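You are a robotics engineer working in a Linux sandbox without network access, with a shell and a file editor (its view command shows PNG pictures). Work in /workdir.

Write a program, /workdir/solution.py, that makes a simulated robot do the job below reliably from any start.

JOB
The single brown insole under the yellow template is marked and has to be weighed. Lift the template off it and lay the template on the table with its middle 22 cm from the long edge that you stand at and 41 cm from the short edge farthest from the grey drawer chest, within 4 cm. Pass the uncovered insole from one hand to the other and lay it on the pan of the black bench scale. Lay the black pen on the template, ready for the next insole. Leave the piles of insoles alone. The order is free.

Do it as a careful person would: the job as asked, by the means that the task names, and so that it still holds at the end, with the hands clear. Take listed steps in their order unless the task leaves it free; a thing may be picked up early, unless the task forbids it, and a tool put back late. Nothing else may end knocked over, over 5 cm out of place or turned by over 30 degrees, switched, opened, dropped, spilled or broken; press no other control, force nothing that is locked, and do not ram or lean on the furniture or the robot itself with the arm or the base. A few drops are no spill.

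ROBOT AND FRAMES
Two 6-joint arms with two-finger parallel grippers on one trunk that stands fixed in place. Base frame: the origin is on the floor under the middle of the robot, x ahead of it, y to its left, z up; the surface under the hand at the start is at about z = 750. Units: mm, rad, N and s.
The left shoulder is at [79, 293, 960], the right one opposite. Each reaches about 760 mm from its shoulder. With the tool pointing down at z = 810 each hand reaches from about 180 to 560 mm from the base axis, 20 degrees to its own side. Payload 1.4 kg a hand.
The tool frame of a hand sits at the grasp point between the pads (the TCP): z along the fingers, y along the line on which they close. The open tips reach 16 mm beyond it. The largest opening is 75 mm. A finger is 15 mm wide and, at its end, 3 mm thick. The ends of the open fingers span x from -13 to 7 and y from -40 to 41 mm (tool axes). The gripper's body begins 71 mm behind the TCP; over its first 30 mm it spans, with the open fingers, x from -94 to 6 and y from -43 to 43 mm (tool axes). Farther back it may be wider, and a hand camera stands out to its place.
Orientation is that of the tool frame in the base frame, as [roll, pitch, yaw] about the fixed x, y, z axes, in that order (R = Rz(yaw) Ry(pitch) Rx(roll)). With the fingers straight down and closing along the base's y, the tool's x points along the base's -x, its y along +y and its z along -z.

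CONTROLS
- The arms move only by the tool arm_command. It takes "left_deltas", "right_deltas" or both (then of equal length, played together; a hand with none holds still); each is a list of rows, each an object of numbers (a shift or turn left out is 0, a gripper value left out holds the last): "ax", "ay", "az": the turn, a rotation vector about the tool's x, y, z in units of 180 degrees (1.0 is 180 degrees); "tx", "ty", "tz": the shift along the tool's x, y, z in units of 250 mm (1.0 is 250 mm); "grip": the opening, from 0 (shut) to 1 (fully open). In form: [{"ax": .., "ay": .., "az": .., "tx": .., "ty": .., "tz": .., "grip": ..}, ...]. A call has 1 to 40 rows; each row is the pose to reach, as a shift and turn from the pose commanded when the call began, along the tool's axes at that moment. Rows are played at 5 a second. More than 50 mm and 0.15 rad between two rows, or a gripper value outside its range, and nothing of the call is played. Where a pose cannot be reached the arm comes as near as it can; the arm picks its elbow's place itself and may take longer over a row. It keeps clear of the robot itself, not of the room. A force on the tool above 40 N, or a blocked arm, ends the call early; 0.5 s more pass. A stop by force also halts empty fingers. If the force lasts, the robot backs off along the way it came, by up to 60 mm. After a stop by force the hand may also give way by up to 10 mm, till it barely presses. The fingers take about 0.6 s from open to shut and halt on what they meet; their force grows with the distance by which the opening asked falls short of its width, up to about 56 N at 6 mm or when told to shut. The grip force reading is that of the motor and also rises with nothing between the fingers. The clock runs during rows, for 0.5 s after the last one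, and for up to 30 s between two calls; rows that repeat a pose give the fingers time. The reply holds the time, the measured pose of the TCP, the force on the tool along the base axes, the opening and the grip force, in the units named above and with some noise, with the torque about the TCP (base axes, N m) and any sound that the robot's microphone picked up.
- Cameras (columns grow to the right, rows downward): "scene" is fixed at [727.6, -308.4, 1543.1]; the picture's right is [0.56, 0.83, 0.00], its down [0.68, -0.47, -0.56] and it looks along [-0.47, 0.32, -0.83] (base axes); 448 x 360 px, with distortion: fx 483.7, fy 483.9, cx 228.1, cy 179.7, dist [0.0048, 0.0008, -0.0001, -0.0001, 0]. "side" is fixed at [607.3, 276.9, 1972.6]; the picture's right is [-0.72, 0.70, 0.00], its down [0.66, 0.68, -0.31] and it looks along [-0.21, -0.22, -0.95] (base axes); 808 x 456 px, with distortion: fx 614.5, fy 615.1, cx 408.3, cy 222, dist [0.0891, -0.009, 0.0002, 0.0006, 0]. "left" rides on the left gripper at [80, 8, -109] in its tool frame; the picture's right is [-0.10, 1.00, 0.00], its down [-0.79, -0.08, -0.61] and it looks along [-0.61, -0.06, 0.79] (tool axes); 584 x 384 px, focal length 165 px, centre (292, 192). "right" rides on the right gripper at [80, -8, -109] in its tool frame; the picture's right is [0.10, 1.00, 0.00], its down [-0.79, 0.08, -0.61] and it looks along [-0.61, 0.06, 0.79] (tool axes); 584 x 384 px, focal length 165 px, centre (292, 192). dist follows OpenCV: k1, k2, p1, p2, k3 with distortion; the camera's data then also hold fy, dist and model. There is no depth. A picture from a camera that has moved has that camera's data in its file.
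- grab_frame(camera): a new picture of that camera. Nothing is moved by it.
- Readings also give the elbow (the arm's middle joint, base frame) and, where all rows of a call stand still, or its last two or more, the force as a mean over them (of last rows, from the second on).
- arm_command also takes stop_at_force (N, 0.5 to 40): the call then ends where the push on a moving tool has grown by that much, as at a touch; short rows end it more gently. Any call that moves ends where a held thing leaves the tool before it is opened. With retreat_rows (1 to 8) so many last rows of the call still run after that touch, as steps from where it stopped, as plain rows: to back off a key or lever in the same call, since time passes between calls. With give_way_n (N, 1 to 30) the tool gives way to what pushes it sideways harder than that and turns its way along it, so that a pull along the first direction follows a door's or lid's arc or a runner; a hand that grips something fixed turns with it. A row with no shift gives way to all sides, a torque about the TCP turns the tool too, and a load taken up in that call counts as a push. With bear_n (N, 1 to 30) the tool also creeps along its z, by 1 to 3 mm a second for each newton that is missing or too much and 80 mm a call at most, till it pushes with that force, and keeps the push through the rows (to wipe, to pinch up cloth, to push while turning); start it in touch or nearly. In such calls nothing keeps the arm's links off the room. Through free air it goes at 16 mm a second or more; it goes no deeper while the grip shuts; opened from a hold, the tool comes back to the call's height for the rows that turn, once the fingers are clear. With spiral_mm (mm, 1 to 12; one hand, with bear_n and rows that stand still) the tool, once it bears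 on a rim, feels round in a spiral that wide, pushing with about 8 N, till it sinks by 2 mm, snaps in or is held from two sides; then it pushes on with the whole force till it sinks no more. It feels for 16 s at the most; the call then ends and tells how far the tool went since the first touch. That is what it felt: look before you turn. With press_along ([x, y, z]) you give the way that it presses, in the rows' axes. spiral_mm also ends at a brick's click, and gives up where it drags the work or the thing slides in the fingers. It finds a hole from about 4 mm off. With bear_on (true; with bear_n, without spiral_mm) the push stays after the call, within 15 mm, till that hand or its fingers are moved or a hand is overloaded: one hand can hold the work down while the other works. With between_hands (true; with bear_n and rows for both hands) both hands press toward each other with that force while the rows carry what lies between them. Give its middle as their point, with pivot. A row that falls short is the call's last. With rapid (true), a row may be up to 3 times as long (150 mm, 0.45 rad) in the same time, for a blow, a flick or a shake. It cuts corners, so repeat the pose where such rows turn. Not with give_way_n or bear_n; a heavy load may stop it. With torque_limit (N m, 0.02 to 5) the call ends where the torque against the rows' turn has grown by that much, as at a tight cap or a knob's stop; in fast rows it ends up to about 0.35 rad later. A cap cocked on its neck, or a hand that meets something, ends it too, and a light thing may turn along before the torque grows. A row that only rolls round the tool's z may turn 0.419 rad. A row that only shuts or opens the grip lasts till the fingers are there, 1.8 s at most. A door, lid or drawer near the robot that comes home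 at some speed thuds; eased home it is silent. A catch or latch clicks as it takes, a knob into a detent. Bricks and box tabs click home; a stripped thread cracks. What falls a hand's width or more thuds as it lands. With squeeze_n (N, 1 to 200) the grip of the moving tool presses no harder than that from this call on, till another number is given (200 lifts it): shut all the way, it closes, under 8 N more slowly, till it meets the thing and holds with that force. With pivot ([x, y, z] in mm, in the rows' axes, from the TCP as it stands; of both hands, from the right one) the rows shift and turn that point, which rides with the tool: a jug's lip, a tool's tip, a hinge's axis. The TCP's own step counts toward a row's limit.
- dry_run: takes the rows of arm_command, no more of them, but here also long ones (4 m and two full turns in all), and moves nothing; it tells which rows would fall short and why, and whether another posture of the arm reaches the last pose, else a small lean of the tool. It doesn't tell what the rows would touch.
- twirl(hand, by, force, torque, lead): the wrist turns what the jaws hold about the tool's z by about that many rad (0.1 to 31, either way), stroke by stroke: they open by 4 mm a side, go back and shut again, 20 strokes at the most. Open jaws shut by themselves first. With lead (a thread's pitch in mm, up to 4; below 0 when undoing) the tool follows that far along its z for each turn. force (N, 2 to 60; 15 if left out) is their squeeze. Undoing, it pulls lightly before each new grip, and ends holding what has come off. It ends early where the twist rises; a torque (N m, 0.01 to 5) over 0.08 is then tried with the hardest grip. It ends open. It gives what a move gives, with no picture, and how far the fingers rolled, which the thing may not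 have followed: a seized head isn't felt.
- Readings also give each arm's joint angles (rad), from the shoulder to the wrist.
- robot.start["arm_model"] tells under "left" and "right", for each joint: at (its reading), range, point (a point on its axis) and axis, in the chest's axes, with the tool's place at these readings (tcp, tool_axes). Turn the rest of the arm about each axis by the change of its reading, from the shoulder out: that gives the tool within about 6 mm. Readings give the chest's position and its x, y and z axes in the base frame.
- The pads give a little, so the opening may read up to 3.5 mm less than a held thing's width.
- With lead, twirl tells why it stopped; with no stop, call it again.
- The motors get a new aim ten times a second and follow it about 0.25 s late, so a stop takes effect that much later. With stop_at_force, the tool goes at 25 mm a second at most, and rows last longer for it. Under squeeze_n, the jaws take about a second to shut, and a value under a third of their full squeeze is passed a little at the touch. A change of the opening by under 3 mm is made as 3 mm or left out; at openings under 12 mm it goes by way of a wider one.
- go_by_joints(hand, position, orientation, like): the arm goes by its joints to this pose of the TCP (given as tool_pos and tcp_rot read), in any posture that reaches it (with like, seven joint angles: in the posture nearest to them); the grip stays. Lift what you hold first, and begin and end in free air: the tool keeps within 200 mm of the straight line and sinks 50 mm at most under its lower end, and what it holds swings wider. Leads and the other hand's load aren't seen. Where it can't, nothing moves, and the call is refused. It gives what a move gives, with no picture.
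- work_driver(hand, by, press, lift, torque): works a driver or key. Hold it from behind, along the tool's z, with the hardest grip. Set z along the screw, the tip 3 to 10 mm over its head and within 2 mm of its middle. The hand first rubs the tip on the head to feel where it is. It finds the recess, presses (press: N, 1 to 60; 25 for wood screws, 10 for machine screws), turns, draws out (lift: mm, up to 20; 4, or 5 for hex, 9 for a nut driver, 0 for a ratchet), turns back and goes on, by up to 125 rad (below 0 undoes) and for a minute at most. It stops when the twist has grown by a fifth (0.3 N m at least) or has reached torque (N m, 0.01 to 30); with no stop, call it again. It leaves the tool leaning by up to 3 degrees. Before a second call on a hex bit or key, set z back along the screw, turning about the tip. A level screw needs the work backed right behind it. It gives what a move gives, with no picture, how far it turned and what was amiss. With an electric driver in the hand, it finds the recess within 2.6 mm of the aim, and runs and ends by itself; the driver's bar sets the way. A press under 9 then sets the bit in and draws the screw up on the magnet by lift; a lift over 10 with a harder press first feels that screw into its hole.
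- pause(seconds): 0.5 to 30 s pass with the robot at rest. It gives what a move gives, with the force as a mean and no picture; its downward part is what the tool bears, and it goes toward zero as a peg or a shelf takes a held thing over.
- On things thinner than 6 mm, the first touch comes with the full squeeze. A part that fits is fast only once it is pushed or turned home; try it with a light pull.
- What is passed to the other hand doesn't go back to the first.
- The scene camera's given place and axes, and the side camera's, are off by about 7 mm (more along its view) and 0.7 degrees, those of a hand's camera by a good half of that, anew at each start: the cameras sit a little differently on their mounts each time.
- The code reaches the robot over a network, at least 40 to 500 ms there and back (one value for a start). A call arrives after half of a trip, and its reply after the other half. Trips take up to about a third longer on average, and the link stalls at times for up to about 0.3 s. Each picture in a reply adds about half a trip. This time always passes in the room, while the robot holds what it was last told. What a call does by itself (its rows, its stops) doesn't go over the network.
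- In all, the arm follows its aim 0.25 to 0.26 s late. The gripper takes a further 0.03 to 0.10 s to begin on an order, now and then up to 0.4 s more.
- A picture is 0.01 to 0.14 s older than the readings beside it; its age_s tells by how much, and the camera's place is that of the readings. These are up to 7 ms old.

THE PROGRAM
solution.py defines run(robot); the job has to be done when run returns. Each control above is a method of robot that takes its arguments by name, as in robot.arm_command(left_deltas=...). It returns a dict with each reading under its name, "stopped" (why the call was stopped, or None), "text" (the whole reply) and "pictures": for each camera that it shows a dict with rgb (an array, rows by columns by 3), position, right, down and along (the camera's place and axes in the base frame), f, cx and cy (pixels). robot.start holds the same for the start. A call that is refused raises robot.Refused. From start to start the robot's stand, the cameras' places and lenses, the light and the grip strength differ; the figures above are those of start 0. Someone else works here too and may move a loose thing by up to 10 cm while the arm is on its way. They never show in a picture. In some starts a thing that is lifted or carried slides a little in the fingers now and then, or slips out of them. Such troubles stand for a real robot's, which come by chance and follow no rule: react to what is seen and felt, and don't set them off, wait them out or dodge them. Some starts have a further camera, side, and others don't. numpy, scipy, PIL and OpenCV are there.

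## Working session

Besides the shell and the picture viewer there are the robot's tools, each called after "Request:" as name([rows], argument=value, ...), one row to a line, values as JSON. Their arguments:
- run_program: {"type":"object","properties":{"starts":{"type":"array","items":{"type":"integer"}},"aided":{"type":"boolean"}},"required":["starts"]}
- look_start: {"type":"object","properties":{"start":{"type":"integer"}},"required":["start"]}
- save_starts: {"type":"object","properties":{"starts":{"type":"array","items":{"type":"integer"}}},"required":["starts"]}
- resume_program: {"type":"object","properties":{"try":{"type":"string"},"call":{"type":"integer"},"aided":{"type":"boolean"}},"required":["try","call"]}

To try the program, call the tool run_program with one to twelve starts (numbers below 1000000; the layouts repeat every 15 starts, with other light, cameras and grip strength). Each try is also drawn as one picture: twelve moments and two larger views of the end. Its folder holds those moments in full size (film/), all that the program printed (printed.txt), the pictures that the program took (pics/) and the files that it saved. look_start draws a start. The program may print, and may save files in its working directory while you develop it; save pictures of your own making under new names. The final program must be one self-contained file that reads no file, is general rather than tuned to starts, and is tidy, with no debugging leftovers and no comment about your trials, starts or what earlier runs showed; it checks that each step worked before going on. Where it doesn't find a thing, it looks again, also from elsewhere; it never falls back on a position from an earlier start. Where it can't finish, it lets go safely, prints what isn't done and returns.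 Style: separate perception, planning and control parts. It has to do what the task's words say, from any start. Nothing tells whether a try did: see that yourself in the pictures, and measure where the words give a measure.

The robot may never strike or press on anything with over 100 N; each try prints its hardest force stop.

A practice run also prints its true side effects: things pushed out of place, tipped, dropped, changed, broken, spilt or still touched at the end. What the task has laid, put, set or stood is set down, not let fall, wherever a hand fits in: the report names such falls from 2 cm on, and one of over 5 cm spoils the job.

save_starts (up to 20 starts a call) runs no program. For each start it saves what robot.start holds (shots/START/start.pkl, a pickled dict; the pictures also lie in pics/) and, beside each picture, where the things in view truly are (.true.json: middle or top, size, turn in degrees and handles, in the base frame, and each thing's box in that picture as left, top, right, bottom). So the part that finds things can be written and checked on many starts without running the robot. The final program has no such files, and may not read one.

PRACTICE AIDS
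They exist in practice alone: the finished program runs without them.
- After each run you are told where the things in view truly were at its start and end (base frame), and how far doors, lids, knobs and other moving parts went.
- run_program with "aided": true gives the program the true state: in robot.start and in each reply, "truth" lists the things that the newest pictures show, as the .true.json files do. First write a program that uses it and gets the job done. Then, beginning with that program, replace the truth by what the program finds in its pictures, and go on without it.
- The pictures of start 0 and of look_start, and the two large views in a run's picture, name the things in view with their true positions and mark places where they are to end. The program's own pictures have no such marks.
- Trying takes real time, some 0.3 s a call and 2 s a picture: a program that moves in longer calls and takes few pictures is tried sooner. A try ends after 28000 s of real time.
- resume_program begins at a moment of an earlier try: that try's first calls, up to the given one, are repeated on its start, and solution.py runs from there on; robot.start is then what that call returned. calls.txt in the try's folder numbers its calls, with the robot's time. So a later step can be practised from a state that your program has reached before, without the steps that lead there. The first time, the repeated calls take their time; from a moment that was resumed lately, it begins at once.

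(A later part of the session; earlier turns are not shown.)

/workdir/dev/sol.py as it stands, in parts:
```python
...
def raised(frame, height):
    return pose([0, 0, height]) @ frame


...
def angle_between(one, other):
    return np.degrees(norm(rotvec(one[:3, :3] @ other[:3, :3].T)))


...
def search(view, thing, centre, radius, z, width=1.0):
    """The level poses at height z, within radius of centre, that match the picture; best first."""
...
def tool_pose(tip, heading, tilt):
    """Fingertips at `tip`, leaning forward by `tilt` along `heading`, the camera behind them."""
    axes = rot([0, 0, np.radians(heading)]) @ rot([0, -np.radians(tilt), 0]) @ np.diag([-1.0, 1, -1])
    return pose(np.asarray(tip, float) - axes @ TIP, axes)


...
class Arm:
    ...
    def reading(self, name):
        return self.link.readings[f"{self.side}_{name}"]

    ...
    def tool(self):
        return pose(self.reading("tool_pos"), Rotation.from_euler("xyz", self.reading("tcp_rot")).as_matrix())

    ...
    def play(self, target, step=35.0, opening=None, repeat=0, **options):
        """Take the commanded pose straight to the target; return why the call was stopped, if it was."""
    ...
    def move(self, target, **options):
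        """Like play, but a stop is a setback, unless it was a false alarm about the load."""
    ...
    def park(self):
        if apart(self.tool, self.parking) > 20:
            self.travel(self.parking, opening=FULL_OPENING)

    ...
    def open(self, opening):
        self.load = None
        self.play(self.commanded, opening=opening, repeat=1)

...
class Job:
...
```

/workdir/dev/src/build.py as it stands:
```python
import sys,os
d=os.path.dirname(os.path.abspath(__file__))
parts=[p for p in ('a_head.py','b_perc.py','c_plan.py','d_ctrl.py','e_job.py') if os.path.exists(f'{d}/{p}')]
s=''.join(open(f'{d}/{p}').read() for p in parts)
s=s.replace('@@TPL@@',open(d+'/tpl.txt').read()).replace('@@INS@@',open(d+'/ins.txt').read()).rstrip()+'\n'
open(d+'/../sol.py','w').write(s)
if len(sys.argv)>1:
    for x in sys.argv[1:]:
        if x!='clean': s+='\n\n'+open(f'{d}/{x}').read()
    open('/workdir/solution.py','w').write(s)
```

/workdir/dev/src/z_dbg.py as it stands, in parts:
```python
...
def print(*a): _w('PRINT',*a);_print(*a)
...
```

```bash
cd /workdir; cat > dev/t25.py <<'E'
import glob,re,sys,numpy as np
num=lambda s:[float(x) for x in re.findall(r'-?\d+\.?\d*',s)]
for d in sorted(sum((glob.glob(f'/workdir/runs/{r}_start*') for r in sys.argv[1:]),[])):
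    L=open(d+'/trace.txt').read().split('\n');o={'l':[],'r':[]};last={};t=[]
    for l in L:
        if 'OOR' in l: break
        m=re.search(r'mv (\w) \[(.*?)\] err \[(.*?)\]',l)
        if m:
            z=num(m[2])[2];e=num(m[3])[2]
            if m[1] in last and abs(last[m[1]]-z)>1.5: o[m[1]].append(e)
            last[m[1]]=z
        if 'touch' in l: t.append('%s%.0f'%(l.split()[2][0],e))
    print(d[-9:],*['%s %.0f..%.0f'%(k,min(v),max(v)) for k,v in o.items() if v],*t)
E
python3 dev/t25.py 023 029 022 021; cd dev/src; cat > x_oor.py <<'E'
np.set_printoptions(precision=1,suppress=True,linewidth=200)
def run(robot):
    job=Job(robot);a=job.left;link=job.link
    def sync(note):
        t=a.tool;c=link.readings['clock']
        try:
            link.readings=robot.go_by_joints(hand='left',position=list(a.reading('tool_pos')),orientation=list(a.reading('tcp_rot')),like=list(a.reading('joint angles')))
            a.commanded=t
            print(note,'moved',a.tool[:3,3]-t[:3,3],'%.1f deg %.1f s'%(angle_between(a.tool,t),link.readings['clock']-c),np.array(a.reading('joint angles')).round(2).tolist(),[l[:200] for l in link.readings['text'].split('\n') if not l.startswith(('left_','right_','chest','clock'))])
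        except robot.Refused as e: print(note,'refused',e)
    def lags():
        o=[]
        for dz in (20,-20,-10):
            a.play(raised(a.commanded,dz));o.append(a.tool[:3,3]-a.commanded[:3,3])
        print(*o)
    job.right.park()
    a.move(tool_pose((480,20,850),-45,35));lags();sync('free');lags()
    a.play(tool_pose((600,-100,850),-45,35));sync('stretched')
    a.play(tool_pose((480,20,850),-45,35));lags()
    a.play(tool_pose((600,-100,850),-45,35));a.play(tool_pose((550,-50,850),-45,35));sync('back')
    a.play(tool_pose((480,20,850),-45,35));lags()
E
python3 build.py x_oor.py
```

```text
21_start0 l -10..8 r -1..3 T9 T9 T11 T9 T11
1_start21 l -11..9 r -2..2 T10 T10 T12 T11 T10 T9
1_start24 l -12..14 r 2..3 T10 T9 T11 T10 T9 T11
21_start3 l -13..9 T9 T11 T12
1_start30 l -12..7 r -1..4 T10 T10 T10 T10 T10
21_start9 l -12..28 T12 T10 T13
2_start15 l -10..7 T11 T10
2_start24 l -11..9 T11 T11 T12
22_start9 l -11..24 T10 T14 T11
_start110 l -12..9 r -15..10 T12 T10 T12 T10 T11 T14
_start111 l -10..8 r -12..5 T12 T10 T11 T10 T10 T13
_start112 l -13..9 r -11..8 T12 T11 T11 T11 T10 T13
_start113 l -15..9 r -18..16 T13 T11 T10 T17 T10 T12
_start114 l -16..9 r -5..9 T13 T11 T11 T10 T11 T11 T11
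_start115 l -15..9 r -5..5 T10 T11 T10 T12 T11 T10 T11 T10 T12 T12 T9 T11 T11 T13
_start116 l -12..11 r -18..8 T12 T12 T11 T10 T10 T12
_start117 l -14..10 r -5..6 T11 T12 T10 T13 T10 T12 T14
_start118 l -13..7 r -18..7 T9 T11 T10 T9 T10 T11
_start119 l -11..10 r -10..8 T12 T10 T11 T10 T11 T15
start1004 l -12..9 r -16..10 T11 T13 T10 T10 T10 T12
start1011 l -10..9 r -13..5 T12 T11 T11 T11 T12 T11
start1041 l -12..10 r -11..8 T10 T10 T9 T9 T11 T15
start1044 l -12..8 r -0..4 T13 T11 T9
start1045 l -16..12 r -8..9 T12 T11 T12 T13 T11 T9 T13
start1071 l -11..9 r -11..9 T13 T11 T10 T10 T10 T11
start1085 l -11..8 r -14..13 T10 T12 T10 T9 T11 T13
start1088 l -15..9 T12 T13 T10
start1094 l -12..10 r -10..8 T14 T11 T10 T10 T11 T13
_start115 l -14..10 r -14..9 T11 T14 T11 T11 T12 T13
```

Request:
run_program(starts=[1088], aided=true)

```text
start 1088: the program ran to its end; ended at 27 s after 22 calls; force stops 0; side effects: none; picture: runs/032_start1088/film.png
truly, at the start (base frame, mm): left marking template middle [607.0, 63.0, 759.0], turned -45.0 degrees; table marking spot top [587.0, -120.0, 750.0], turned -135.0 degrees; right insole middle [616.0, 64.0, 756.0], turned -45.0 degrees; bench scale pan top [487.0, -260.0, 768.0], turned -135.0 degrees; pen middle [412.0, -47.0, 755.0], turned -108.0 degrees; bench scale tare button middle [374.0, -225.0, 769.0], slid to -0.0 (shut 0.0, open 2.0); bench scale middle [474.0, -247.0, 759.0], turned -135.0 degrees; marked left insole middle [379.0, -514.0, 805.0], turned 136.0 degrees; marked left insole middle [379.0, -524.0, 818.0], turned 132.0 degrees; marked left insole middle [381.0, -531.0, 824.0], turned 131.0 degrees; marked left insole middle [385.0, -528.0, 812.0], turned 132.0 degrees;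 marked left insole middle [389.0, -517.0, 793.0], turned 136.0 degrees; marked left insole middle [395.0, -502.0, 768.0], turned 137.0 degrees; marked left insole middle [391.0, -522.0, 799.0], turned 135.0 degrees; marked left insole middle [398.0, -521.0, 787.0], turned 138.0 degrees; marked left insole middle [400.0, -517.0, 775.0], turned 136.0 degrees
truly, at the end (base frame, mm): left marking template middle [607.0, 63.0, 759.0], turned -45.0 degrees; table marking spot top [587.0, -120.0, 750.0], turned -135.0 degrees; right insole middle [616.0, 64.0, 756.0], turned -45.0 degrees; bench scale pan top [487.0, -260.0, 768.0], turned -135.0 degrees; pen middle [412.0, -47.0, 755.0], turned -108.0 degrees; marked left insole middle [379.0, -524.0, 818.0], turned 132.0 degrees; marked left insole middle [381.0, -531.0, 824.0], turned 131.0 degrees; marked left insole middle [379.0, -514.0, 805.0], turned 136.0 degrees; marked left insole middle [385.0, -528.0, 812.0], turned 132.0 degrees; marked left insole middle [391.0, -522.0, 799.0], turned 135.0 degrees; marked left insole middle [389.0, -517.0, 793.0], turned 136.0 degrees; marked left insole middle [398.0, -521.0, 787.0], turned 138.0 degrees; bench scale tare button middle [374.0, -225.0, 769.0], slid to -0.0 (shut 0.0, open 2.0); marked left insole middle [395.0, -502.0, 768.0], turned 137.0 degrees; marked left insole middle [406.0, -520.0, 781.0], turned 138.0 degrees; bench scale middle [474.0, -247.0, 759.0], turned -135.0 degrees
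truly, parts that move: bench scale tare button slides from 0 (shut) to 2 (open) mm: -0 at the start, -0 to -0 on the way, -0 at the end
[-3.2  0.7 -6.4] [ 2.  -2.  11.3] [ 0.  -0.2  7. ]
free moved [-0.1 -0.3  0.5] 0.2 deg 0.9 s [0.56, 0.58, 0.0, 1.61, 0.34, 1.44, -0.18] []
[ -3.8   1.3 -11.3] [ 0.9 -1.5  5.5] [-0.1 -1.5  5.7]
stretched moved [ 3.4 -1.6  5.9] 1.3 deg 1.0 s [0.61, 1.23, 0.0, 0.43, 0.86, 1.46, -0.15] []
[ -4.8   2.  -14.3] [ 1.3 -2.1  5.4] [-0.3 -3.1  6.7]
back moved [ 0.2 -0.4  4.1] 0.5 deg 0.9 s [0.6, 1.0, 0.0, 0.82, 0.66, 1.46, -0.16] []
[-1.5  0.3 -8.5] [ 2.6 -2.   7.8] [ 1.6 -1.1  8.3]
```

```bash
cd /workdir/dev/src; wc -l *.py; cat a_head.py; cat build.py
```

```text
   85 a_head.py
  511 b_perc.py
   10 build.py
  193 c_plan.py
  176 d_ctrl.py
  399 e_job.py
    5 ed.py
   21 x_oor.py
   10 x_slide.py
   29 x_under.py
   45 z_dbg.py
 1484 total
"""Uncover the marked insole, pass it from hand to hand onto the scale, and lay the pen on the template.

Lengths are in mm. A pose is a 4 x 4 matrix, in the base frame unless said otherwise. Headings,
yaws and tilts are in degrees, rotation vectors in rad.
"""
from copy import copy
from dataclasses import dataclass, replace
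from itertools import chain, product
from typing import Callable

import cv2
import numpy as np
from numpy.linalg import inv, norm
from scipy.spatial.transform import Rotation

TABLE_Z = 750.0
FROM_LONG_EDGE = 220.0      # where the template's middle belongs
FROM_SHORT_EDGE = 410.0
PAN_Z = TABLE_Z + 18.0
PAN_OFFSET = 18.0           # from the scale's middle to the pan's, away from the display


class Setback(Exception):
    """A step did not work; it may be tried again."""


class OutOfReach(Setback):
    """No arm gets to the pose."""


# ======================================================================================
# Geometry
# ======================================================================================

def rot(vector):
    return cv2.Rodrigues(np.asarray(vector, float))[0]


def rotvec(matrix):
    return Rotation.from_matrix(matrix).as_rotvec()


def pose(position=(0, 0, 0), rotation=np.eye(3)):
    result = np.eye(4)
    result[:3, :3], result[:3, 3] = rotation, position
    return result


def flat_pose(xy, z, yaw):
    return pose([xy[0], xy[1], z], rot([0, 0, np.radians(yaw)]))


def raised(frame, height):
    return pose([0, 0, height]) @ frame


def apply(frame, points):
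    return np.asarray(points) @ frame[:3, :3].T + frame[:3, 3]


def direction(yaw):
    return np.array([np.cos(np.radians(yaw)), np.sin(np.radians(yaw))])


def bearing(vector):
    return np.degrees(np.arctan2(vector[1], vector[0]))


def yaw_of(frame):
    return bearing(frame[:2, 0])


def levelled(frame):
    return flat_pose(frame[:2, 3], frame[2, 3], yaw_of(frame))


def angle_between(one, other):
    return np.degrees(norm(rotvec(one[:3, :3] @ other[:3, :3].T)))


def apart(one, other):
    """Horizontal distance between two poses."""
    return norm(one[:2, 3] - other[:2, 3])


import sys,os
d=os.path.dirname(os.path.abspath(__file__))
parts=[p for p in ('a_head.py','b_perc.py','c_plan.py','d_ctrl.py','e_job.py') if os.path.exists(f'{d}/{p}')]
s=''.join(open(f'{d}/{p}').read() for p in parts)
s=s.replace('@@TPL@@',open(d+'/tpl.txt').read()).replace('@@INS@@',open(d+'/ins.txt').read()).rstrip()+'\n'
open(d+'/../sol.py','w').write(s)
if len(sys.argv)>1:
    for x in sys.argv[1:]:
        if x!='clean': s+='\n\n'+open(f'{d}/{x}').read()
    open('/workdir/solution.py','w').write(s)
```

```bash
cd /workdir/dev/src; cat d_ctrl.py
```

```text
# ======================================================================================
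# Control
# ======================================================================================

TRAVEL_Z = TABLE_Z + 110.0          # fingertip height at which an empty hand crosses the table
FULL_OPENING = 75.0


class Link:
    """The robot and its latest readings."""

    def __init__(self, robot):
        self.robot, self.readings = robot, robot.start

    def command(self, **arguments):
        try:
            self.readings = self.robot.arm_command(**arguments)
        except self.robot.Refused as refusal:
            raise Setback(f"a move was refused: {refusal}") from None
        return self.readings

    def pause(self, seconds):
        self.readings = self.robot.pause(seconds=seconds)

    def view(self, camera):
        return View(self.robot.grab_frame(camera=camera)["pictures"][camera])


@dataclass
class Load:
    """What a hand holds."""
    thing: Thing
    grip: Grip
    in_hand: np.ndarray         # its pose in the tool frame
    lean: np.ndarray            # how it seemed to lean while it was level: the arm's own error
    haven: np.ndarray           # where to put it down if the step fails
    width: float = 1.0

    def tool_for(self, target):
        return target @ pose(rotation=self.lean) @ inv(self.in_hand)


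class Arm:
    def __init__(self, link, side):
        self.link, self.side = link, side
        self.kinematics = Kinematics(link.readings, side)
        self.mount = Sighting(nominal_mount(side), 0.0)
        self.commanded = self.tool
        self.load = None
        sign = 1 if side == "left" else -1
        self.parking = tool_pose((270, 380 * sign, TABLE_Z + 230), 15 * sign, 0)

    def reading(self, name):
        return self.link.readings[f"{self.side}_{name}"]

    @property
    def tool(self):
        return pose(self.reading("tool_pos"), Rotation.from_euler("xyz", self.reading("tcp_rot")).as_matrix())

    @property
    def tip(self):
        return apply(self.tool, TIP)

    def feels(self, grip):
        """Whether the fingers press on something as wide as this grip expects."""
        return grip.holds[0] < self.reading("opening") < grip.holds[1] and self.reading("grasp_force") > 2

    def check_load(self):
        """Raise a setback if what the hand held is gone."""
        if self.load is None or self.feels(self.load.grip):
            return
        self.link.pause(1.0)
        if not self.feels(self.load.grip):
            lost, self.load = self.load, None
            raise Setback(f"the {lost.thing.name} slipped out of the {self.side} hand")

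    def play(self, target, step=35.0, opening=None, repeat=0, **options):
        """Take the commanded pose straight to the target; return why the call was stopped, if it was."""
        change = inv(self.commanded) @ target
        shift, turn = change[:3, 3], rotvec(change[:3, :3])
        count = int(np.clip(np.ceil(max(norm(shift) / step, norm(turn) / 0.12)), 1, 40 - repeat))
        rows = []
        for share in np.minimum(np.arange(1, count + repeat + 1) / count, 1):
            values = np.r_[shift / 250, turn / np.pi] * share
            rows.append(dict(zip(("tx", "ty", "tz", "ax", "ay", "az"), values.tolist())))
            if opening is not None:
                rows[-1]["grip"] = min(opening / FULL_OPENING, 1.0)
        reply = self.link.command(**{f"{self.side}_deltas": rows}, **options)
        fell_short = norm(self.tool[:3, 3] - target[:3, 3]) > 28 or "out of reach" in reply["text"]
        self.commanded = self.tool if reply["stopped"] or fell_short else target
        return reply["stopped"]

    def move(self, target, **options):
        """Like play, but a stop is a setback, unless it was a false alarm about the load."""
        for _ in range(3):
            stopped = self.play(target, **options)
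            self.check_load()
            if not stopped:
                return
            if "left the tool" not in stopped:
                break
        raise Setback(f"the {self.side} arm was {stopped}")

    def settle(self, target, tolerance=2.0, **options):
        """Go to the target, correcting for the sag and friction of the soft joints."""
        for attempt in range(5):
            tool = self.tool
            offset = self.commanded[:3, 3] - tool[:3, 3]
            twist = rotvec(self.commanded[:3, :3] @ tool[:3, :3].T)
            if attempt == 0 and abs(target[2, 3] - tool[2, 3]) > 30:
                offset, twist = np.zeros(3), np.zeros(3)
            self.move(nudged(target, np.r_[np.clip(offset, -15, 15), np.clip(twist, -0.06, 0.06)]), **options)
            if norm(self.tip - apply(target, TIP)) < tolerance:
                return
        if norm(self.tip - apply(target, TIP)) > 15:
            raise Setback(f"the {self.side} hand does not get to its place")

    def rise(self, height, **options):
        self.move(raised(self.tool, height), **options)

    def travel(self, target, **options):
        """Take an empty hand to a pose, keeping it over the things on the table."""
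        if apart(self.tool, target) > 40 or angle_between(self.tool, target) > 25:
            if self.tip[2] < TRAVEL_Z - 25:
                self.rise(TRAVEL_Z - self.tip[2])
            if angle_between(self.tool, target) > 110:
                self.move(self.parking)     # the short way round may lead past the wrist's limit
            if apply(target, TIP)[2] < TRAVEL_Z - 25:
                self.move(raised(target, TRAVEL_Z - 25 - apply(target, TIP)[2]), **options)
        self.move(target, **options)
        if norm(self.tool[:3, 3] - target[:3, 3]) > 20 or angle_between(self.tool, target) > 6:
            self.settle(target, 10)

    def park(self):
        if apart(self.tool, self.parking) > 20:
            self.travel(self.parking, opening=FULL_OPENING)

    def touch_down(self, depth):
        """Sink in small steps until the hand stays behind its command, at most by `depth`."""
        floor, free_lag = self.tool[2, 3] - depth, 12.0
        for _ in range(int(depth / 2.5) + 12):
            before = self.tool[2, 3]
            self.move(raised(self.commanded, -2.5))
            now = self.tool[2, 3]
            lag = now - self.commanded[2, 3]
            if before - now > 1.5 and lag < 16:
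                free_lag = max(lag, 5.0)
            if lag > free_lag + 4:
                return True
            if now <= floor:
                break
        return False

    def close(self, grip):
        """Shut the fingers where they are; tell whether they hold the thing."""
        for _ in range(3):
            if not self.play(self.commanded, opening=0, repeat=3, squeeze_n=grip.squeeze):
                break
        return self.feels(grip)

    def open(self, opening):
        self.load = None
        self.play(self.commanded, opening=opening, repeat=1)

    def look(self, calibrate=False):
        """A picture from the hand's camera, and the tool's pose at that moment."""
        view = self.link.view(self.side)
        nominal, opening = nominal_mount(self.side), self.reading("opening")
        tool = view.camera @ inv(nominal)
        if calibrate:
            self.mount = max(self.mount, fit_mount(view, nominal, opening), key=lambda mount: mount.quality)
        view.camera = tool @ self.mount.pose
        mask_gripper(view, tool, opening)
        return view, tool
```

```bash
cd /workdir/dev/src; cat c_plan.py
```

```text
# ======================================================================================
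# Planning
# ======================================================================================

TIP = np.array([6.0, 0.0, 16.0])    # the fingers' lowest corner when they lean, in the tool frame
CARRY = 38.0                        # how high things are carried over the table
EASY = 0.2                          # rad from the joints' limits that count as easy reach


def tool_pose(tip, heading, tilt):
    """Fingertips at `tip`, leaning forward by `tilt` along `heading`, the camera behind them."""
    axes = rot([0, 0, np.radians(heading)]) @ rot([0, -np.radians(tilt), 0]) @ np.diag([-1.0, 1, -1])
    return pose(np.asarray(tip, float) - axes @ TIP, axes)


class Kinematics:
    """One arm's chain of joints, to tell beforehand how well it reaches a pose."""

    ELBOW, NEARLY_STRAIGHT = 2, 0.25

    def __init__(self, start, side):
        model = start["arm_model"][side]
        moving = [k for k, (low, high) in enumerate(model["range"]) if high > low]
        chest = pose(start["chest position"], np.array(start["chest axes"]).T)
        self.home = np.array(model["at"])[moving]
        self.low, self.high = np.array(model["range"])[moving].T
        self.points = apply(chest, np.array(model["point"])[moving])
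        axes = np.array(model["axis"])[moving] @ chest[:3, :3].T
        self.axes = axes / norm(axes, axis=1, keepdims=True)
        self.tool = chest @ pose(model["tcp"], Rotation.from_matrix(np.array(model["tool_axes"]).T).as_matrix())

    def forward(self, angles):
        """The tool's pose and its Jacobian."""
        links, points, axes = np.eye(4), [], []
        for axis, point, angle in zip(self.axes, self.points, angles - self.home):
            points.append(apply(links, point))
            axes.append(links[:3, :3] @ axis)
            turn = rot(axis * angle)
            links = links @ pose(point - turn @ point, turn)
        tool = links @ self.tool
        return tool, np.hstack([np.cross(axes, tool[:3, 3] - points), axes]).T

    def margin(self, target):
        """The joints' least distance from their limits at this pose; -1 if it is out of reach."""
        angles, scale = self.home, np.array([1, 1, 1, 200, 200, 200.0])
        for _ in range(40):
            tool, jacobian = self.forward(angles)
            error = np.r_[target[:3, 3] - tool[:3, 3], rotvec(target[:3, :3] @ tool[:3, :3].T)] * scale
            if norm(error) < 0.5:
                room = np.minimum(angles - self.low, self.high - angles)
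                room[self.ELBOW] -= self.NEARLY_STRAIGHT
                return room.min()
            jacobian = jacobian * scale[:, None]
            change = np.linalg.solve(jacobian.T @ jacobian + 30 * np.eye(6), jacobian.T @ error)
            angles = np.clip(angles + change * min(1, 0.4 / abs(change).max()), self.low, self.high)
        return -1.0

    def ease(self, *targets):
        least = np.inf
        for target in targets:
            least = min(least, self.margin(target))
            if least < 0:
                break
        return least


@dataclass(frozen=True)
class Grip:
    """A way to take a thing by its two long sides. Places are those of the fingertips in its frame."""
    x: float
    y: float
    heights: tuple              # from the lowest to the highest that still holds
    slack: float                # how far off to the side the open fingers still clear it
    opening: float
    squeeze: float
    holds: tuple                # openings that mean it is held
    soft_width: float = 0.0     # of a thing that squashes: its width here
    heading: float = 0.0        # 0: the hand comes from the thing's -x end, 180: from the other
    tilt: float = 35.0
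    roll: float = 0.0           # about the thing's x

    def at(self, frame, height=0.0, back=0.0):
        tip = pose((self.x - back * direction(self.heading)[0], self.y, height),
                   rot([np.radians(self.roll), 0, 0]))
        return frame @ tip @ tool_pose((0, 0, 0), self.heading, self.tilt)

    def variants(self, tilts):
        return [replace(self, heading=self.heading + turn, tilt=tilt) for tilt in tilts for turn in (0, 180)]


TEMPLATE_GRIP = Grip(-23, 2, (-10, 5.5), 3.5, opening=44, squeeze=35, holds=(28, 41))
TEMPLATE_END_GRIP = replace(TEMPLATE_GRIP, x=-90, y=1, opening=52, holds=(35, 46))
HEEL_GRIP = Grip(-77, -1.7, (-9, 0), 5, opening=75, squeeze=18, holds=(34, 62), soft_width=63, tilt=42)
WAIST_GRIP = Grip(-25, -4, (-9, 0), 6, opening=75, squeeze=18, holds=(32, 62), soft_width=60, heading=180)
TAKING_GRIP = replace(WAIST_GRIP, x=-2, y=-4.5, heights=(-12, -2), soft_width=64, tilt=42)
PEN_GRIP = Grip(0, 0, (-25, 7), 8, opening=34, squeeze=15, holds=(3, 14))
NARROW_PEN_GRIP = replace(PEN_GRIP, opening=22, slack=5)

# To swing the insole's heel toward +y, the shut fingertips come down on that side, pass behind the
# heel and push it back aslant.
HEEL_PUSH = Grip(-135, 42, (-4.5, 0), 9, opening=4, squeeze=0, holds=(0, 0), roll=-15)
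HEEL_PUSH_PATH = ((-148, 30), (-148, -23), (-134, -23), (-124, -5), (-114, 14), (-104, 32))


def first_easy(options, ease, enough=EASY):
    """The first option that is easily reached, else the one that is reached best."""
    best, best_ease = None, 0.0
    for option in options:
        value = ease(*option)
        if value >= enough:
            return option
        if value > best_ease:
            best, best_ease = option, value
    if best is None:
        raise OutOfReach("it is out of reach")
    return best


def plan_move(arms, grips, source, targets=None):
    """An arm, a grip and one of the targets, such that the arm can pick and lay the thing."""
    source = levelled(source)

    def ease(arm, grip, target):
        return arm.kinematics.ease(grip.at(source), grip.at(target), grip.at(source, 60), grip.at(target, 60))

    return first_easy(product(arms, grips, targets or [source]), ease)


def plan_lay(arm, grip, targets):
    return first_easy(product(targets),
                      lambda target: arm.kinematics.ease(grip.at(target), grip.at(target, 60)))[0]


def plan_lookout(arms, xy, headings, back=55.0, z=TABLE_Z + 125):
    """An arm, and a pose from which its camera sees the table round xy, ahead of the fingers' way."""
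    poses = [tool_pose((*(xy - (back + more) * direction(heading)), z), heading, tilt)
             for heading in headings for more in (0, 40, 100) for tilt in (20, 30, 40)]
    return first_easy(product(arms, poses), lambda arm, lookout: arm.kinematics.ease(lookout))


def plan_handover(giver, taker, goal, z):
    """Where the insole changes hands: low over the table near its edge, where the taking hand
    could also pick it up, and with the giving hand's camera clear of the pile at the left."""
    def spot(shift, turn):
        forward, sideways = direction(turn)
        xy = apply(goal, [45 - FROM_LONG_EDGE + 127 * forward, 200 - 220 * sideways - shift, 0])
        return flat_pose(xy, z, yaw_of(goal) - turn)

    def ease(place):
        return min(giver.kinematics.ease(HEEL_GRIP.at(place)),
                   taker.kinematics.ease(TAKING_GRIP.at(place, -45), TAKING_GRIP.at(place, 60, 30)))

    spots = (spot(shift, turn) for shift in range(0, 250, 25) for turn in (45, 55, 35))
    return first_easy(product(spots), ease, enough=0.45)[0]


def agreeing(edges):
    """Of weighted sightings of one edge, the group with the most weight that agrees."""
    groups = [[(other, weight) for other, weight in edges if abs(other.depth(edge.point)) < 35]
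              for edge, _ in edges]
    return max(groups, key=weight_of, default=[])


def weight_of(edges):
    return sum(weight for _, weight in edges)


def template_goal(front, side):
    """The template's middle, from weighted sightings of the long and the short edge."""
    normal = sum(edge.normal * weight for edge, weight in front)
    normal /= norm(normal)
    across = direction(bearing(normal) - 90)
    goal = np.zeros(2)
    for axis, edges, distance in ((normal, front, FROM_LONG_EDGE), (across, side, FROM_SHORT_EDGE)):
        offsets, weights = zip(*((edge.point @ axis, weight) for edge, weight in edges))
        goal += (np.average(offsets, weights=weights) + distance) * axis
    return flat_pose(goal, TABLE_Z + TEMPLATE.rest, bearing(normal))


def turned(frame, turns):
    return [frame @ flat_pose((0, 0), 0, turn) for turn in turns]


def pan_targets(pan):
    """Across the scale by choice, which leaves its display and button free."""
    return turned(raised(pan, INSOLE.rest), (-90, -75, -105, -60, 90, 75, 60, -30, 0, 30, 180, 150, -150))


def pen_targets(template):
    """Along the template by choice."""
    return turned(template @ pose([10, 1, 2 + PEN.rest]), (0, 180, 15, 195))
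```

```bash
cd /workdir/dev/src; cat e_job.py
```

```text
# ======================================================================================
# The job
# ======================================================================================

WORK_AREA = np.array([450.0, 0.0]), 400.0       # middle and radius of what the hands can get at
CAMERA_TRUST = {"left": 1.0, "side": 0.6, "scene": 0.1}
TRIES = 8
TASKS = {
    TEMPLATE: "laying the template at its place on the table",
    INSOLE: "passing the insole from hand to hand onto the scale",
    PEN: "laying the pen on the template",
}


class Job:
    def __init__(self, robot):
        self.link = Link(robot)
        self.left, self.right = self.arms = Arm(self.link, "left"), Arm(self.link, "right")
        self.fixed_cameras = [name for name in ("side", "scene") if name in robot.start["pictures"]]
        self.fixed_views = {}   # their latest views
        self.places = {}        # where a hand's camera last saw each thing
        self.goal = self.pan = None
        self.passed = False     # whether the insole has changed hands
        self.laid = set()       # the things that have been laid, and not been found amiss since
        self.tries = dict.fromkeys(TASKS, 0)

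    # ---- looking

    def look_from(self, arms, xy, headings, **where):
        """Take one of the hands to a lookout; return its arm and its view."""
        arm, lookout = plan_lookout(arms, np.asarray(xy), headings, **where)
        for other in self.arms:
            if other is not arm:
                other.park()
        arm.travel(lookout, opening=FULL_OPENING)
        return arm, arm.look(calibrate=True)[0]

    def surveys(self):
        """Groups of views of the work area: the fixed cameras', then the hands' from several places."""
        for arm in self.arms:
            arm.park()
        self.fixed_views = {name: self.link.view(name) for name in self.fixed_cameras}
        yield self.fixed_views.values()
        for arm, xy in ((self.left, (470, 120)), (self.right, (420, -80)), (self.left, (560, 220)),
                        (self.right, (380, -220)), (self.left, (560, 20))):
            yield [self.look_from([arm], xy, (-30, 0), z=TABLE_Z + 200)[1]]

    def candidates(self, thing):
        """Poses where a thing may lie, the likeliest first."""
        if thing in self.places:
            yield self.places[thing]
        offered = []
        for views in self.surveys():
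            found = [one for view in views for one in search(view, thing, *WORK_AREA, TABLE_Z + thing.rest)]
            for one in sorted(found, key=lambda one: -one.quality)[:4]:
                if all(apart(one.pose, other) > 50 for other in offered):
                    offered.append(one.pose)
                    yield one.pose

    def sight(self, view, thing, expected):
        """Note where a hand's view shows a thing that lies near `expected`; tell whether it does."""
        on_scale = thing is not SCALE and self.pan is not None and apart(expected, self.pan) < 100
        z = (PAN_Z if on_scale else TABLE_Z) + thing.rest
        found = identify(view, thing, expected, z, self.places.get(thing))
        if found:
            self.places[thing] = levelled(found.pose) if thing.slender else found.pose
        return found is not None

    def locate(self, thing, arms, turn=0.0):
        """Find a thing with a hand's camera, by choice looking along it turned by `turn`.
        Return that arm and its view."""
        for expected in self.candidates(thing):
            for again in (True, False):
                headings = yaw_of(expected) + turn + np.array([0, 180, 90, -90])
                try:
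                    arm, view = self.look_from(arms, expected[:2, 3], headings)
                except OutOfReach:
                    break
                if not self.sight(view, thing, expected):
                    break
                found = self.places[thing]
                askew = abs(direction(yaw_of(found) - yaw_of(expected))[1])
                if not again or (apart(found, expected) < 45 and askew < 0.35):
                    return arm, view
                expected = found
        raise Setback(f"the {thing.name} is not to be seen")

    def follow(self, arm, thing, width=1.0):
        """Refit a thing that the hand is closing in on; return the fingertips' place in its frame."""
        view, tool = arm.look()
        last = self.places[thing]
        now = fit(view, thing, last, width)
        if now.quality < GOOD_FIT or apart(now.pose, last) > 25:
            raise Setback(f"the {thing.name} has moved")
        self.places[thing] = levelled(now.pose) if thing.slender else now.pose
        return apply(inv(self.places[thing]) @ tool, TIP)

    def inspect_load(self, arm):
        """See how the held thing sits in the fingers now; return the view."""
        arm.check_load()
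        load = arm.load
        view, tool = arm.look()
        width = min(arm.reading("opening") / load.grip.soft_width, 1) if load.grip.soft_width else 1.0
        now = fit(view, load.thing, tool @ load.in_hand, width)
        if now.quality > GOOD_FIT:
            load.in_hand, load.width = inv(tool) @ now.pose, now.width
        self.places[load.thing] = tool @ load.in_hand
        return view

    def measure_table(self):
        """Work out the template's place from the table's edges, each seen twice if possible."""
        self.locate(TEMPLATE, [self.left])
        template = self.places[TEMPLATE]
        fronts, sides = [], []

        def note(rim, camera):
            front = long_edge(rim)
            if front:
                fronts.append((front, CAMERA_TRUST[camera]))
            side = short_edge(rim, front or agreeing(fronts)[0][0], template[:2, 3]) if fronts else None
            if side:
                sides.append((side, CAMERA_TRUST[camera]))

        for camera, view in self.fixed_views.items():
            note(table_rim(view), camera)
        ahead = bearing(fronts[0][0].normal) if fronts else yaw_of(template)
        for aside, back in ((70, 95), (130, 95), (40, 160), (100, 200)):
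            xy = template[:2, 3] + aside * direction(ahead + 90)
            _, view = self.look_from([self.left], xy, (ahead, ahead + 20), back=back, z=TABLE_Z + 170)
            z = level_by(view, self.places[TEMPLATE]) if self.sight(view, TEMPLATE, template) else TABLE_Z
            note(table_rim(view, z), "left")
            if min(weight_of(agreeing(fronts)), weight_of(agreeing(sides))) >= 2 * CAMERA_TRUST["left"]:
                break
        if not (fronts and sides):
            raise Setback("the table's corner is not to be seen")
        self.goal = template_goal(agreeing(fronts), agreeing(sides))
        self.places[INSOLE] = levelled(template) @ INSOLE_UNDER_TEMPLATE

    def find_pan(self):
        _, view = self.locate(SCALE, [self.right], 90)
        self.pan = pan_of(view, self.places[SCALE])

    def calibrate(self, arm):
        """Show the fingers to their camera against the bare table."""
        for shift in (0, 50, -50):
            if arm.mount.quality < 0.8:
                xy = apply(self.goal, [shift - 70, -30, 0])[:2]
                self.look_from([arm], xy, (0, -30, 30), back=0, z=TABLE_Z + 85)

    # ---- handling

    def line_up(self, arm, thing, grip, heights, slope=0.0, width=1.0):
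        """Bring the open fingers down over the thing in stages, looking at each."""
        for height in (*heights, heights[-1], heights[-1]):
            last = height == heights[-1]
            arm.settle(grip.at(self.places[thing], height, slope * (height - heights[-1])),
                       1.2 if last else 3.0, opening=grip.opening)
            for other in self.arms:
                other.check_load()
            tip = self.follow(arm, thing, width)
            if last and abs(tip[1] - grip.y) < grip.slack / 3 and abs(tip[2] - height) < 3:
                break
        return tip

    def reach_down(self, arm, thing, grip):
        """Lower the fingers on a lying thing until they touch; return their place in its frame."""
        top, place = grip.heights[1], self.places[thing]
        if angle_between(arm.tool, grip.at(place)) > 35:
            arm.travel(grip.at(place, 100))
        tip = self.line_up(arm, thing, grip, (top + 40, top + 14, top + 6))
        arm.touch_down(tip[2] - grip.heights[0])
        return self.follow(arm, thing)

    def seize(self, arm, thing, grip, tip, haven):
        """Shut the fingers on a thing that they stand astride of."""
        if abs(tip[1] - grip.y) > grip.slack or tip[2] > grip.heights[1]:
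            raise Setback(f"the fingers are not astride the {thing.name}")
        place = self.places[thing]
        in_hand = inv(arm.tool) @ place
        if not arm.close(grip):
            raise Setback(f"the fingers missed the {thing.name}")
        lean = rotvec((inv(levelled(place)) @ place)[:3, :3])
        arm.load = Load(thing, grip, in_hand, rot(np.clip(lean, -0.07, 0.07)), haven)

    def swing_heel(self, arm, side):
        """Push the insole's heel to one side, along its y."""
        pushes = [replace(HEEL_PUSH, y=side * HEEL_PUSH.y, roll=side * HEEL_PUSH.roll, tilt=tilt)
                  for tilt in (12, 20, 28, 36)]
        push = plan_move([arm], pushes, self.places[INSOLE])[1]
        arm.travel(push.at(levelled(self.places[INSOLE]), 65), opening=FULL_OPENING)
        self.sight(arm.look()[0], INSOLE, self.places[INSOLE])
        place = levelled(self.places[INSOLE])
        arm.settle(push.at(place, 18), 2.5, opening=push.opening)
        if not arm.touch_down(45):
            raise Setback("the table beside the insole is not to be felt")
        height = arm.tip[2] + 2 - place[2, 3]
        for x, y in HEEL_PUSH_PATH:
            arm.settle(replace(push, x=x, y=side * y).at(place, height), 4, step=6)
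        arm.move(pose(place[:3, :3] @ (-20, 0, 70)) @ arm.tool, step=20)
        self.places[INSOLE] = place @ flat_pose((25, 12 * side), 0, -16 * side)

    def approach(self, thing, arms, grips, targets):
        """Choose an arm, a grip and a target, and look at the thing from over that grip."""
        looking, view = self.locate(thing, arms, grips[0].heading)
        arm, grip, target = plan_move(arms, grips, self.places[thing], targets)
        if arm is not looking or angle_between(arm.tool, grip.at(self.places[thing])) > 35:
            _, view = self.locate(thing, [arm], grip.heading)
        return arm, grip, target, view

    def lift(self, arm, thing, grip, aside=0.0):
        """Take a lying thing and lift it, after drawing it aside along its y."""
        tip = self.reach_down(arm, thing, grip)
        place = levelled(self.places[thing])
        self.seize(arm, thing, grip, tip, place @ pose([0, aside, 0]))
        if aside:
            arm.rise(8)
            arm.move(pose(aside * place[:3, 1]) @ arm.commanded, step=8)
        arm.settle(raised(arm.tool, CARRY - 8 * bool(aside)), 6, step=12)
        self.inspect_load(arm)

    def pick(self, thing, grips, targets):
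        """Lift a thing with a grip that also serves one of the targets; return the arm and that target."""
        arm, grip, target, _ = self.approach(thing, self.arms, grips, targets)
        self.lift(arm, thing, grip)
        return arm, target

    def pick_insole(self, arm, grips, targets=None):
        """Lift the insole, first getting it clear of whatever it has come to lie against."""
        for swings_left in (2, 1, 0):
            _, grip, _, view = self.approach(INSOLE, [arm], grips, targets)
            cramped = cramped_finger(view, grip.at(self.places[INSOLE], -INSOLE.rest), grip.opening)
            if not (cramped and swings_left):
                break
            self.swing_heel(arm, -cramped * direction(grip.heading)[0])
        self.lift(arm, INSOLE, grip, -70 * overhung_side(view, self.places[INSOLE]))

    def carry(self, arm, target):
        """Take the load to a pose in the air, and return the hand's view from there."""
        for _ in range(3):
            wanted = arm.load.tool_for(target)
            if angle_between(wanted, arm.load.grip.at(target)) > 18:
                raise Setback(f"the {arm.load.thing.name} hangs askew")
            if wanted[2, 3] > arm.tool[2, 3] + 8:
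                arm.settle(raised(arm.tool, wanted[2, 3] - arm.tool[2, 3]), 5)
            arm.settle(wanted, 4, step=25)
            view = self.inspect_load(arm)
            again = arm.load.tool_for(target)
            if norm(again[:3, 3] - wanted[:3, 3]) < 6 and angle_between(again, wanted) < 3:
                break
        return view

    def set_down(self, arm, target):
        """Lower the load until it rests, let go and draw the hand up."""
        load = arm.load
        arm.settle(load.tool_for(raised(target, 16)), 2.5, step=15)
        if not arm.touch_down(45):
            raise Setback(f"there is nothing under the {load.thing.name}")
        self.places[load.thing] = arm.tool @ load.in_hand
        arm.move(raised(arm.commanded, 4))
        arm.open(load.grip.opening + 4)
        arm.rise(70, step=20)

    def hand_over(self):
        """Pass the insole from the left hand, which holds its heel, to the right hand."""
        giver, taker, grip = self.left, self.right, TAKING_GRIP
        self.carry(giver, plan_handover(giver, taker, self.goal, giver.load.haven[2, 3] + CARRY))
        place = self.places[INSOLE]
        taker.travel(grip.at(levelled(place), 100, 50), opening=FULL_OPENING)
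        giver.check_load()
        seen = identify(taker.look()[0], HELD_INSOLE, place, place[2, 3], radius=60, width=giver.load.width)
        if seen is None:
            raise Setback("the right hand does not see the insole in the left")
        self.places[INSOLE] = seen.pose
        tip = self.line_up(taker, INSOLE, grip, (45, 14, np.mean(grip.heights)), 0.5, seen.width)
        self.seize(taker, INSOLE, grip, tip, plan_lay(taker, grip, pan_targets(self.pan)))
        self.passed = True
        giver.open(FULL_OPENING)
        giver.move(giver.tool @ pose([0, 0, -80]), step=20)
        giver.park()
        self.inspect_load(taker)

    def recover(self):
        """Put down what the hands hold, and lift them clear."""
        for arm in sorted(self.arms, key=lambda arm: (arm.load is not None, arm is self.right)):
            try:
                if arm.load is not None:
                    arm.settle(arm.load.tool_for(raised(arm.load.haven, 30)), 6, step=20)
                    self.set_down(arm, arm.load.haven)
            except Setback as setback:
                print(f"Setback in putting down: {setback}.")
            try:
                if arm.load is not None or arm.tip[2] < TRAVEL_Z - 25:
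                    arm.open(max(arm.reading("opening") + 20, 44))
                    arm.rise(max(TRAVEL_Z - arm.tip[2], 20), step=20)
                if any(other.load for other in self.arms):
                    arm.park()
            except Setback as setback:
                print(f"Setback in drawing back: {setback}.")

    # ---- the steps and their checks

    def lay_template(self):
        if self.goal is None:
            self.measure_table()
        grips = TEMPLATE_GRIP.variants((35, 42)) + [TEMPLATE_END_GRIP, replace(TEMPLATE_END_GRIP, tilt=42)]
        arm, target = self.pick(TEMPLATE, grips, turned(self.goal, (0, 10, 20, -10)))
        self.carry(arm, raised(target, CARRY))
        self.set_down(arm, target)

    def check_template(self):
        self.locate(TEMPLATE, self.arms)
        if apart(self.places[TEMPLATE], self.goal) > 22:
            raise Setback("the template lies off its place")

    def lay_insole(self):
        if self.pan is None:
            self.find_pan()
            self.calibrate(self.right)
        if self.passed:
            self.pick_insole(self.right, WAIST_GRIP.variants((30, 38, 15)), pan_targets(self.pan))
        else:
            self.pick_insole(self.left, [HEEL_GRIP])
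            self.hand_over()
        target = plan_lay(self.right, self.right.load.grip, pan_targets(self.pan))
        self.carry(self.right, raised(target, 30))
        self.set_down(self.right, target)

    def check_insole(self):
        _, view = self.locate(INSOLE, [self.right], 180)
        if self.sight(view, SCALE, self.places[SCALE]):
            self.pan = pan_of(view, self.places[SCALE])
        else:
            self.find_pan()
        if apart(self.places[INSOLE], self.pan) > 35:
            raise Setback("the insole lies off the pan")

    def lay_pen(self):
        template = levelled(self.places[TEMPLATE])
        grip = PEN_GRIP if self.tries[PEN] < 3 else replace(NARROW_PEN_GRIP, x=15 * (self.tries[PEN] % 3 - 1))
        arm, target = self.pick(PEN, grip.variants((30, 38)), pen_targets(template))
        view = self.carry(arm, raised(target, CARRY - 5))
        if not self.sight(view, TEMPLATE, self.places[TEMPLATE]):
            raise Setback("the template is not to be seen")
        self.set_down(arm, levelled(self.places[TEMPLATE]) @ inv(template) @ target)
        self.link.pause(2.0)

    def check_pen(self):
        _, view = self.locate(TEMPLATE, self.arms)
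        template = self.places[TEMPLATE]
        for pen in search(view.within(template), PEN, (10, 0), 70, 2 + PEN.rest):
            if abs(pen.pose[1, 3]) < 17 and fit(view, PEN, template @ pen.pose).quality > PEN.least_fit:
                self.places[PEN] = levelled(template @ pen.pose)
                return
        raise Setback("the pen does not lie on the template")

    def see_to(self, thing, lay, check):
        """Lay a thing unless it has been laid, and check it; try again after a setback."""
        while thing in self.laid or self.tries[thing] < TRIES:
            try:
                if thing not in self.laid:
                    self.tries[thing] += 1
                    lay()
                check()
                self.laid.add(thing)
                return
            except Setback as setback:
                print(f"Setback in {TASKS[thing]}: {setback}.")
                self.laid.discard(thing)
                self.recover()

    def work(self):
        """Go through the steps until a whole round of them finds nothing left to do."""
        while True:
            before = dict(self.tries)
            self.see_to(TEMPLATE, self.lay_template, self.check_template)
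            if TEMPLATE in self.laid:
                self.see_to(INSOLE, self.lay_insole, self.check_insole)
                self.see_to(PEN, self.lay_pen, self.check_pen)
            if self.tries == before:
                return

    def finish(self):
        """Leave the hands empty and clear, and say how things stand."""
        self.recover()
        for arm in self.arms:
            try:
                arm.park()
            except Setback as setback:
                print(f"Setback in drawing back: {setback}.")
        for thing, task in TASKS.items():
            print("Done:" if thing in self.laid else "NOT done:", task)


def run(robot):
    job = Job(robot)
    try:
        job.work()
    finally:
        job.finish()
```

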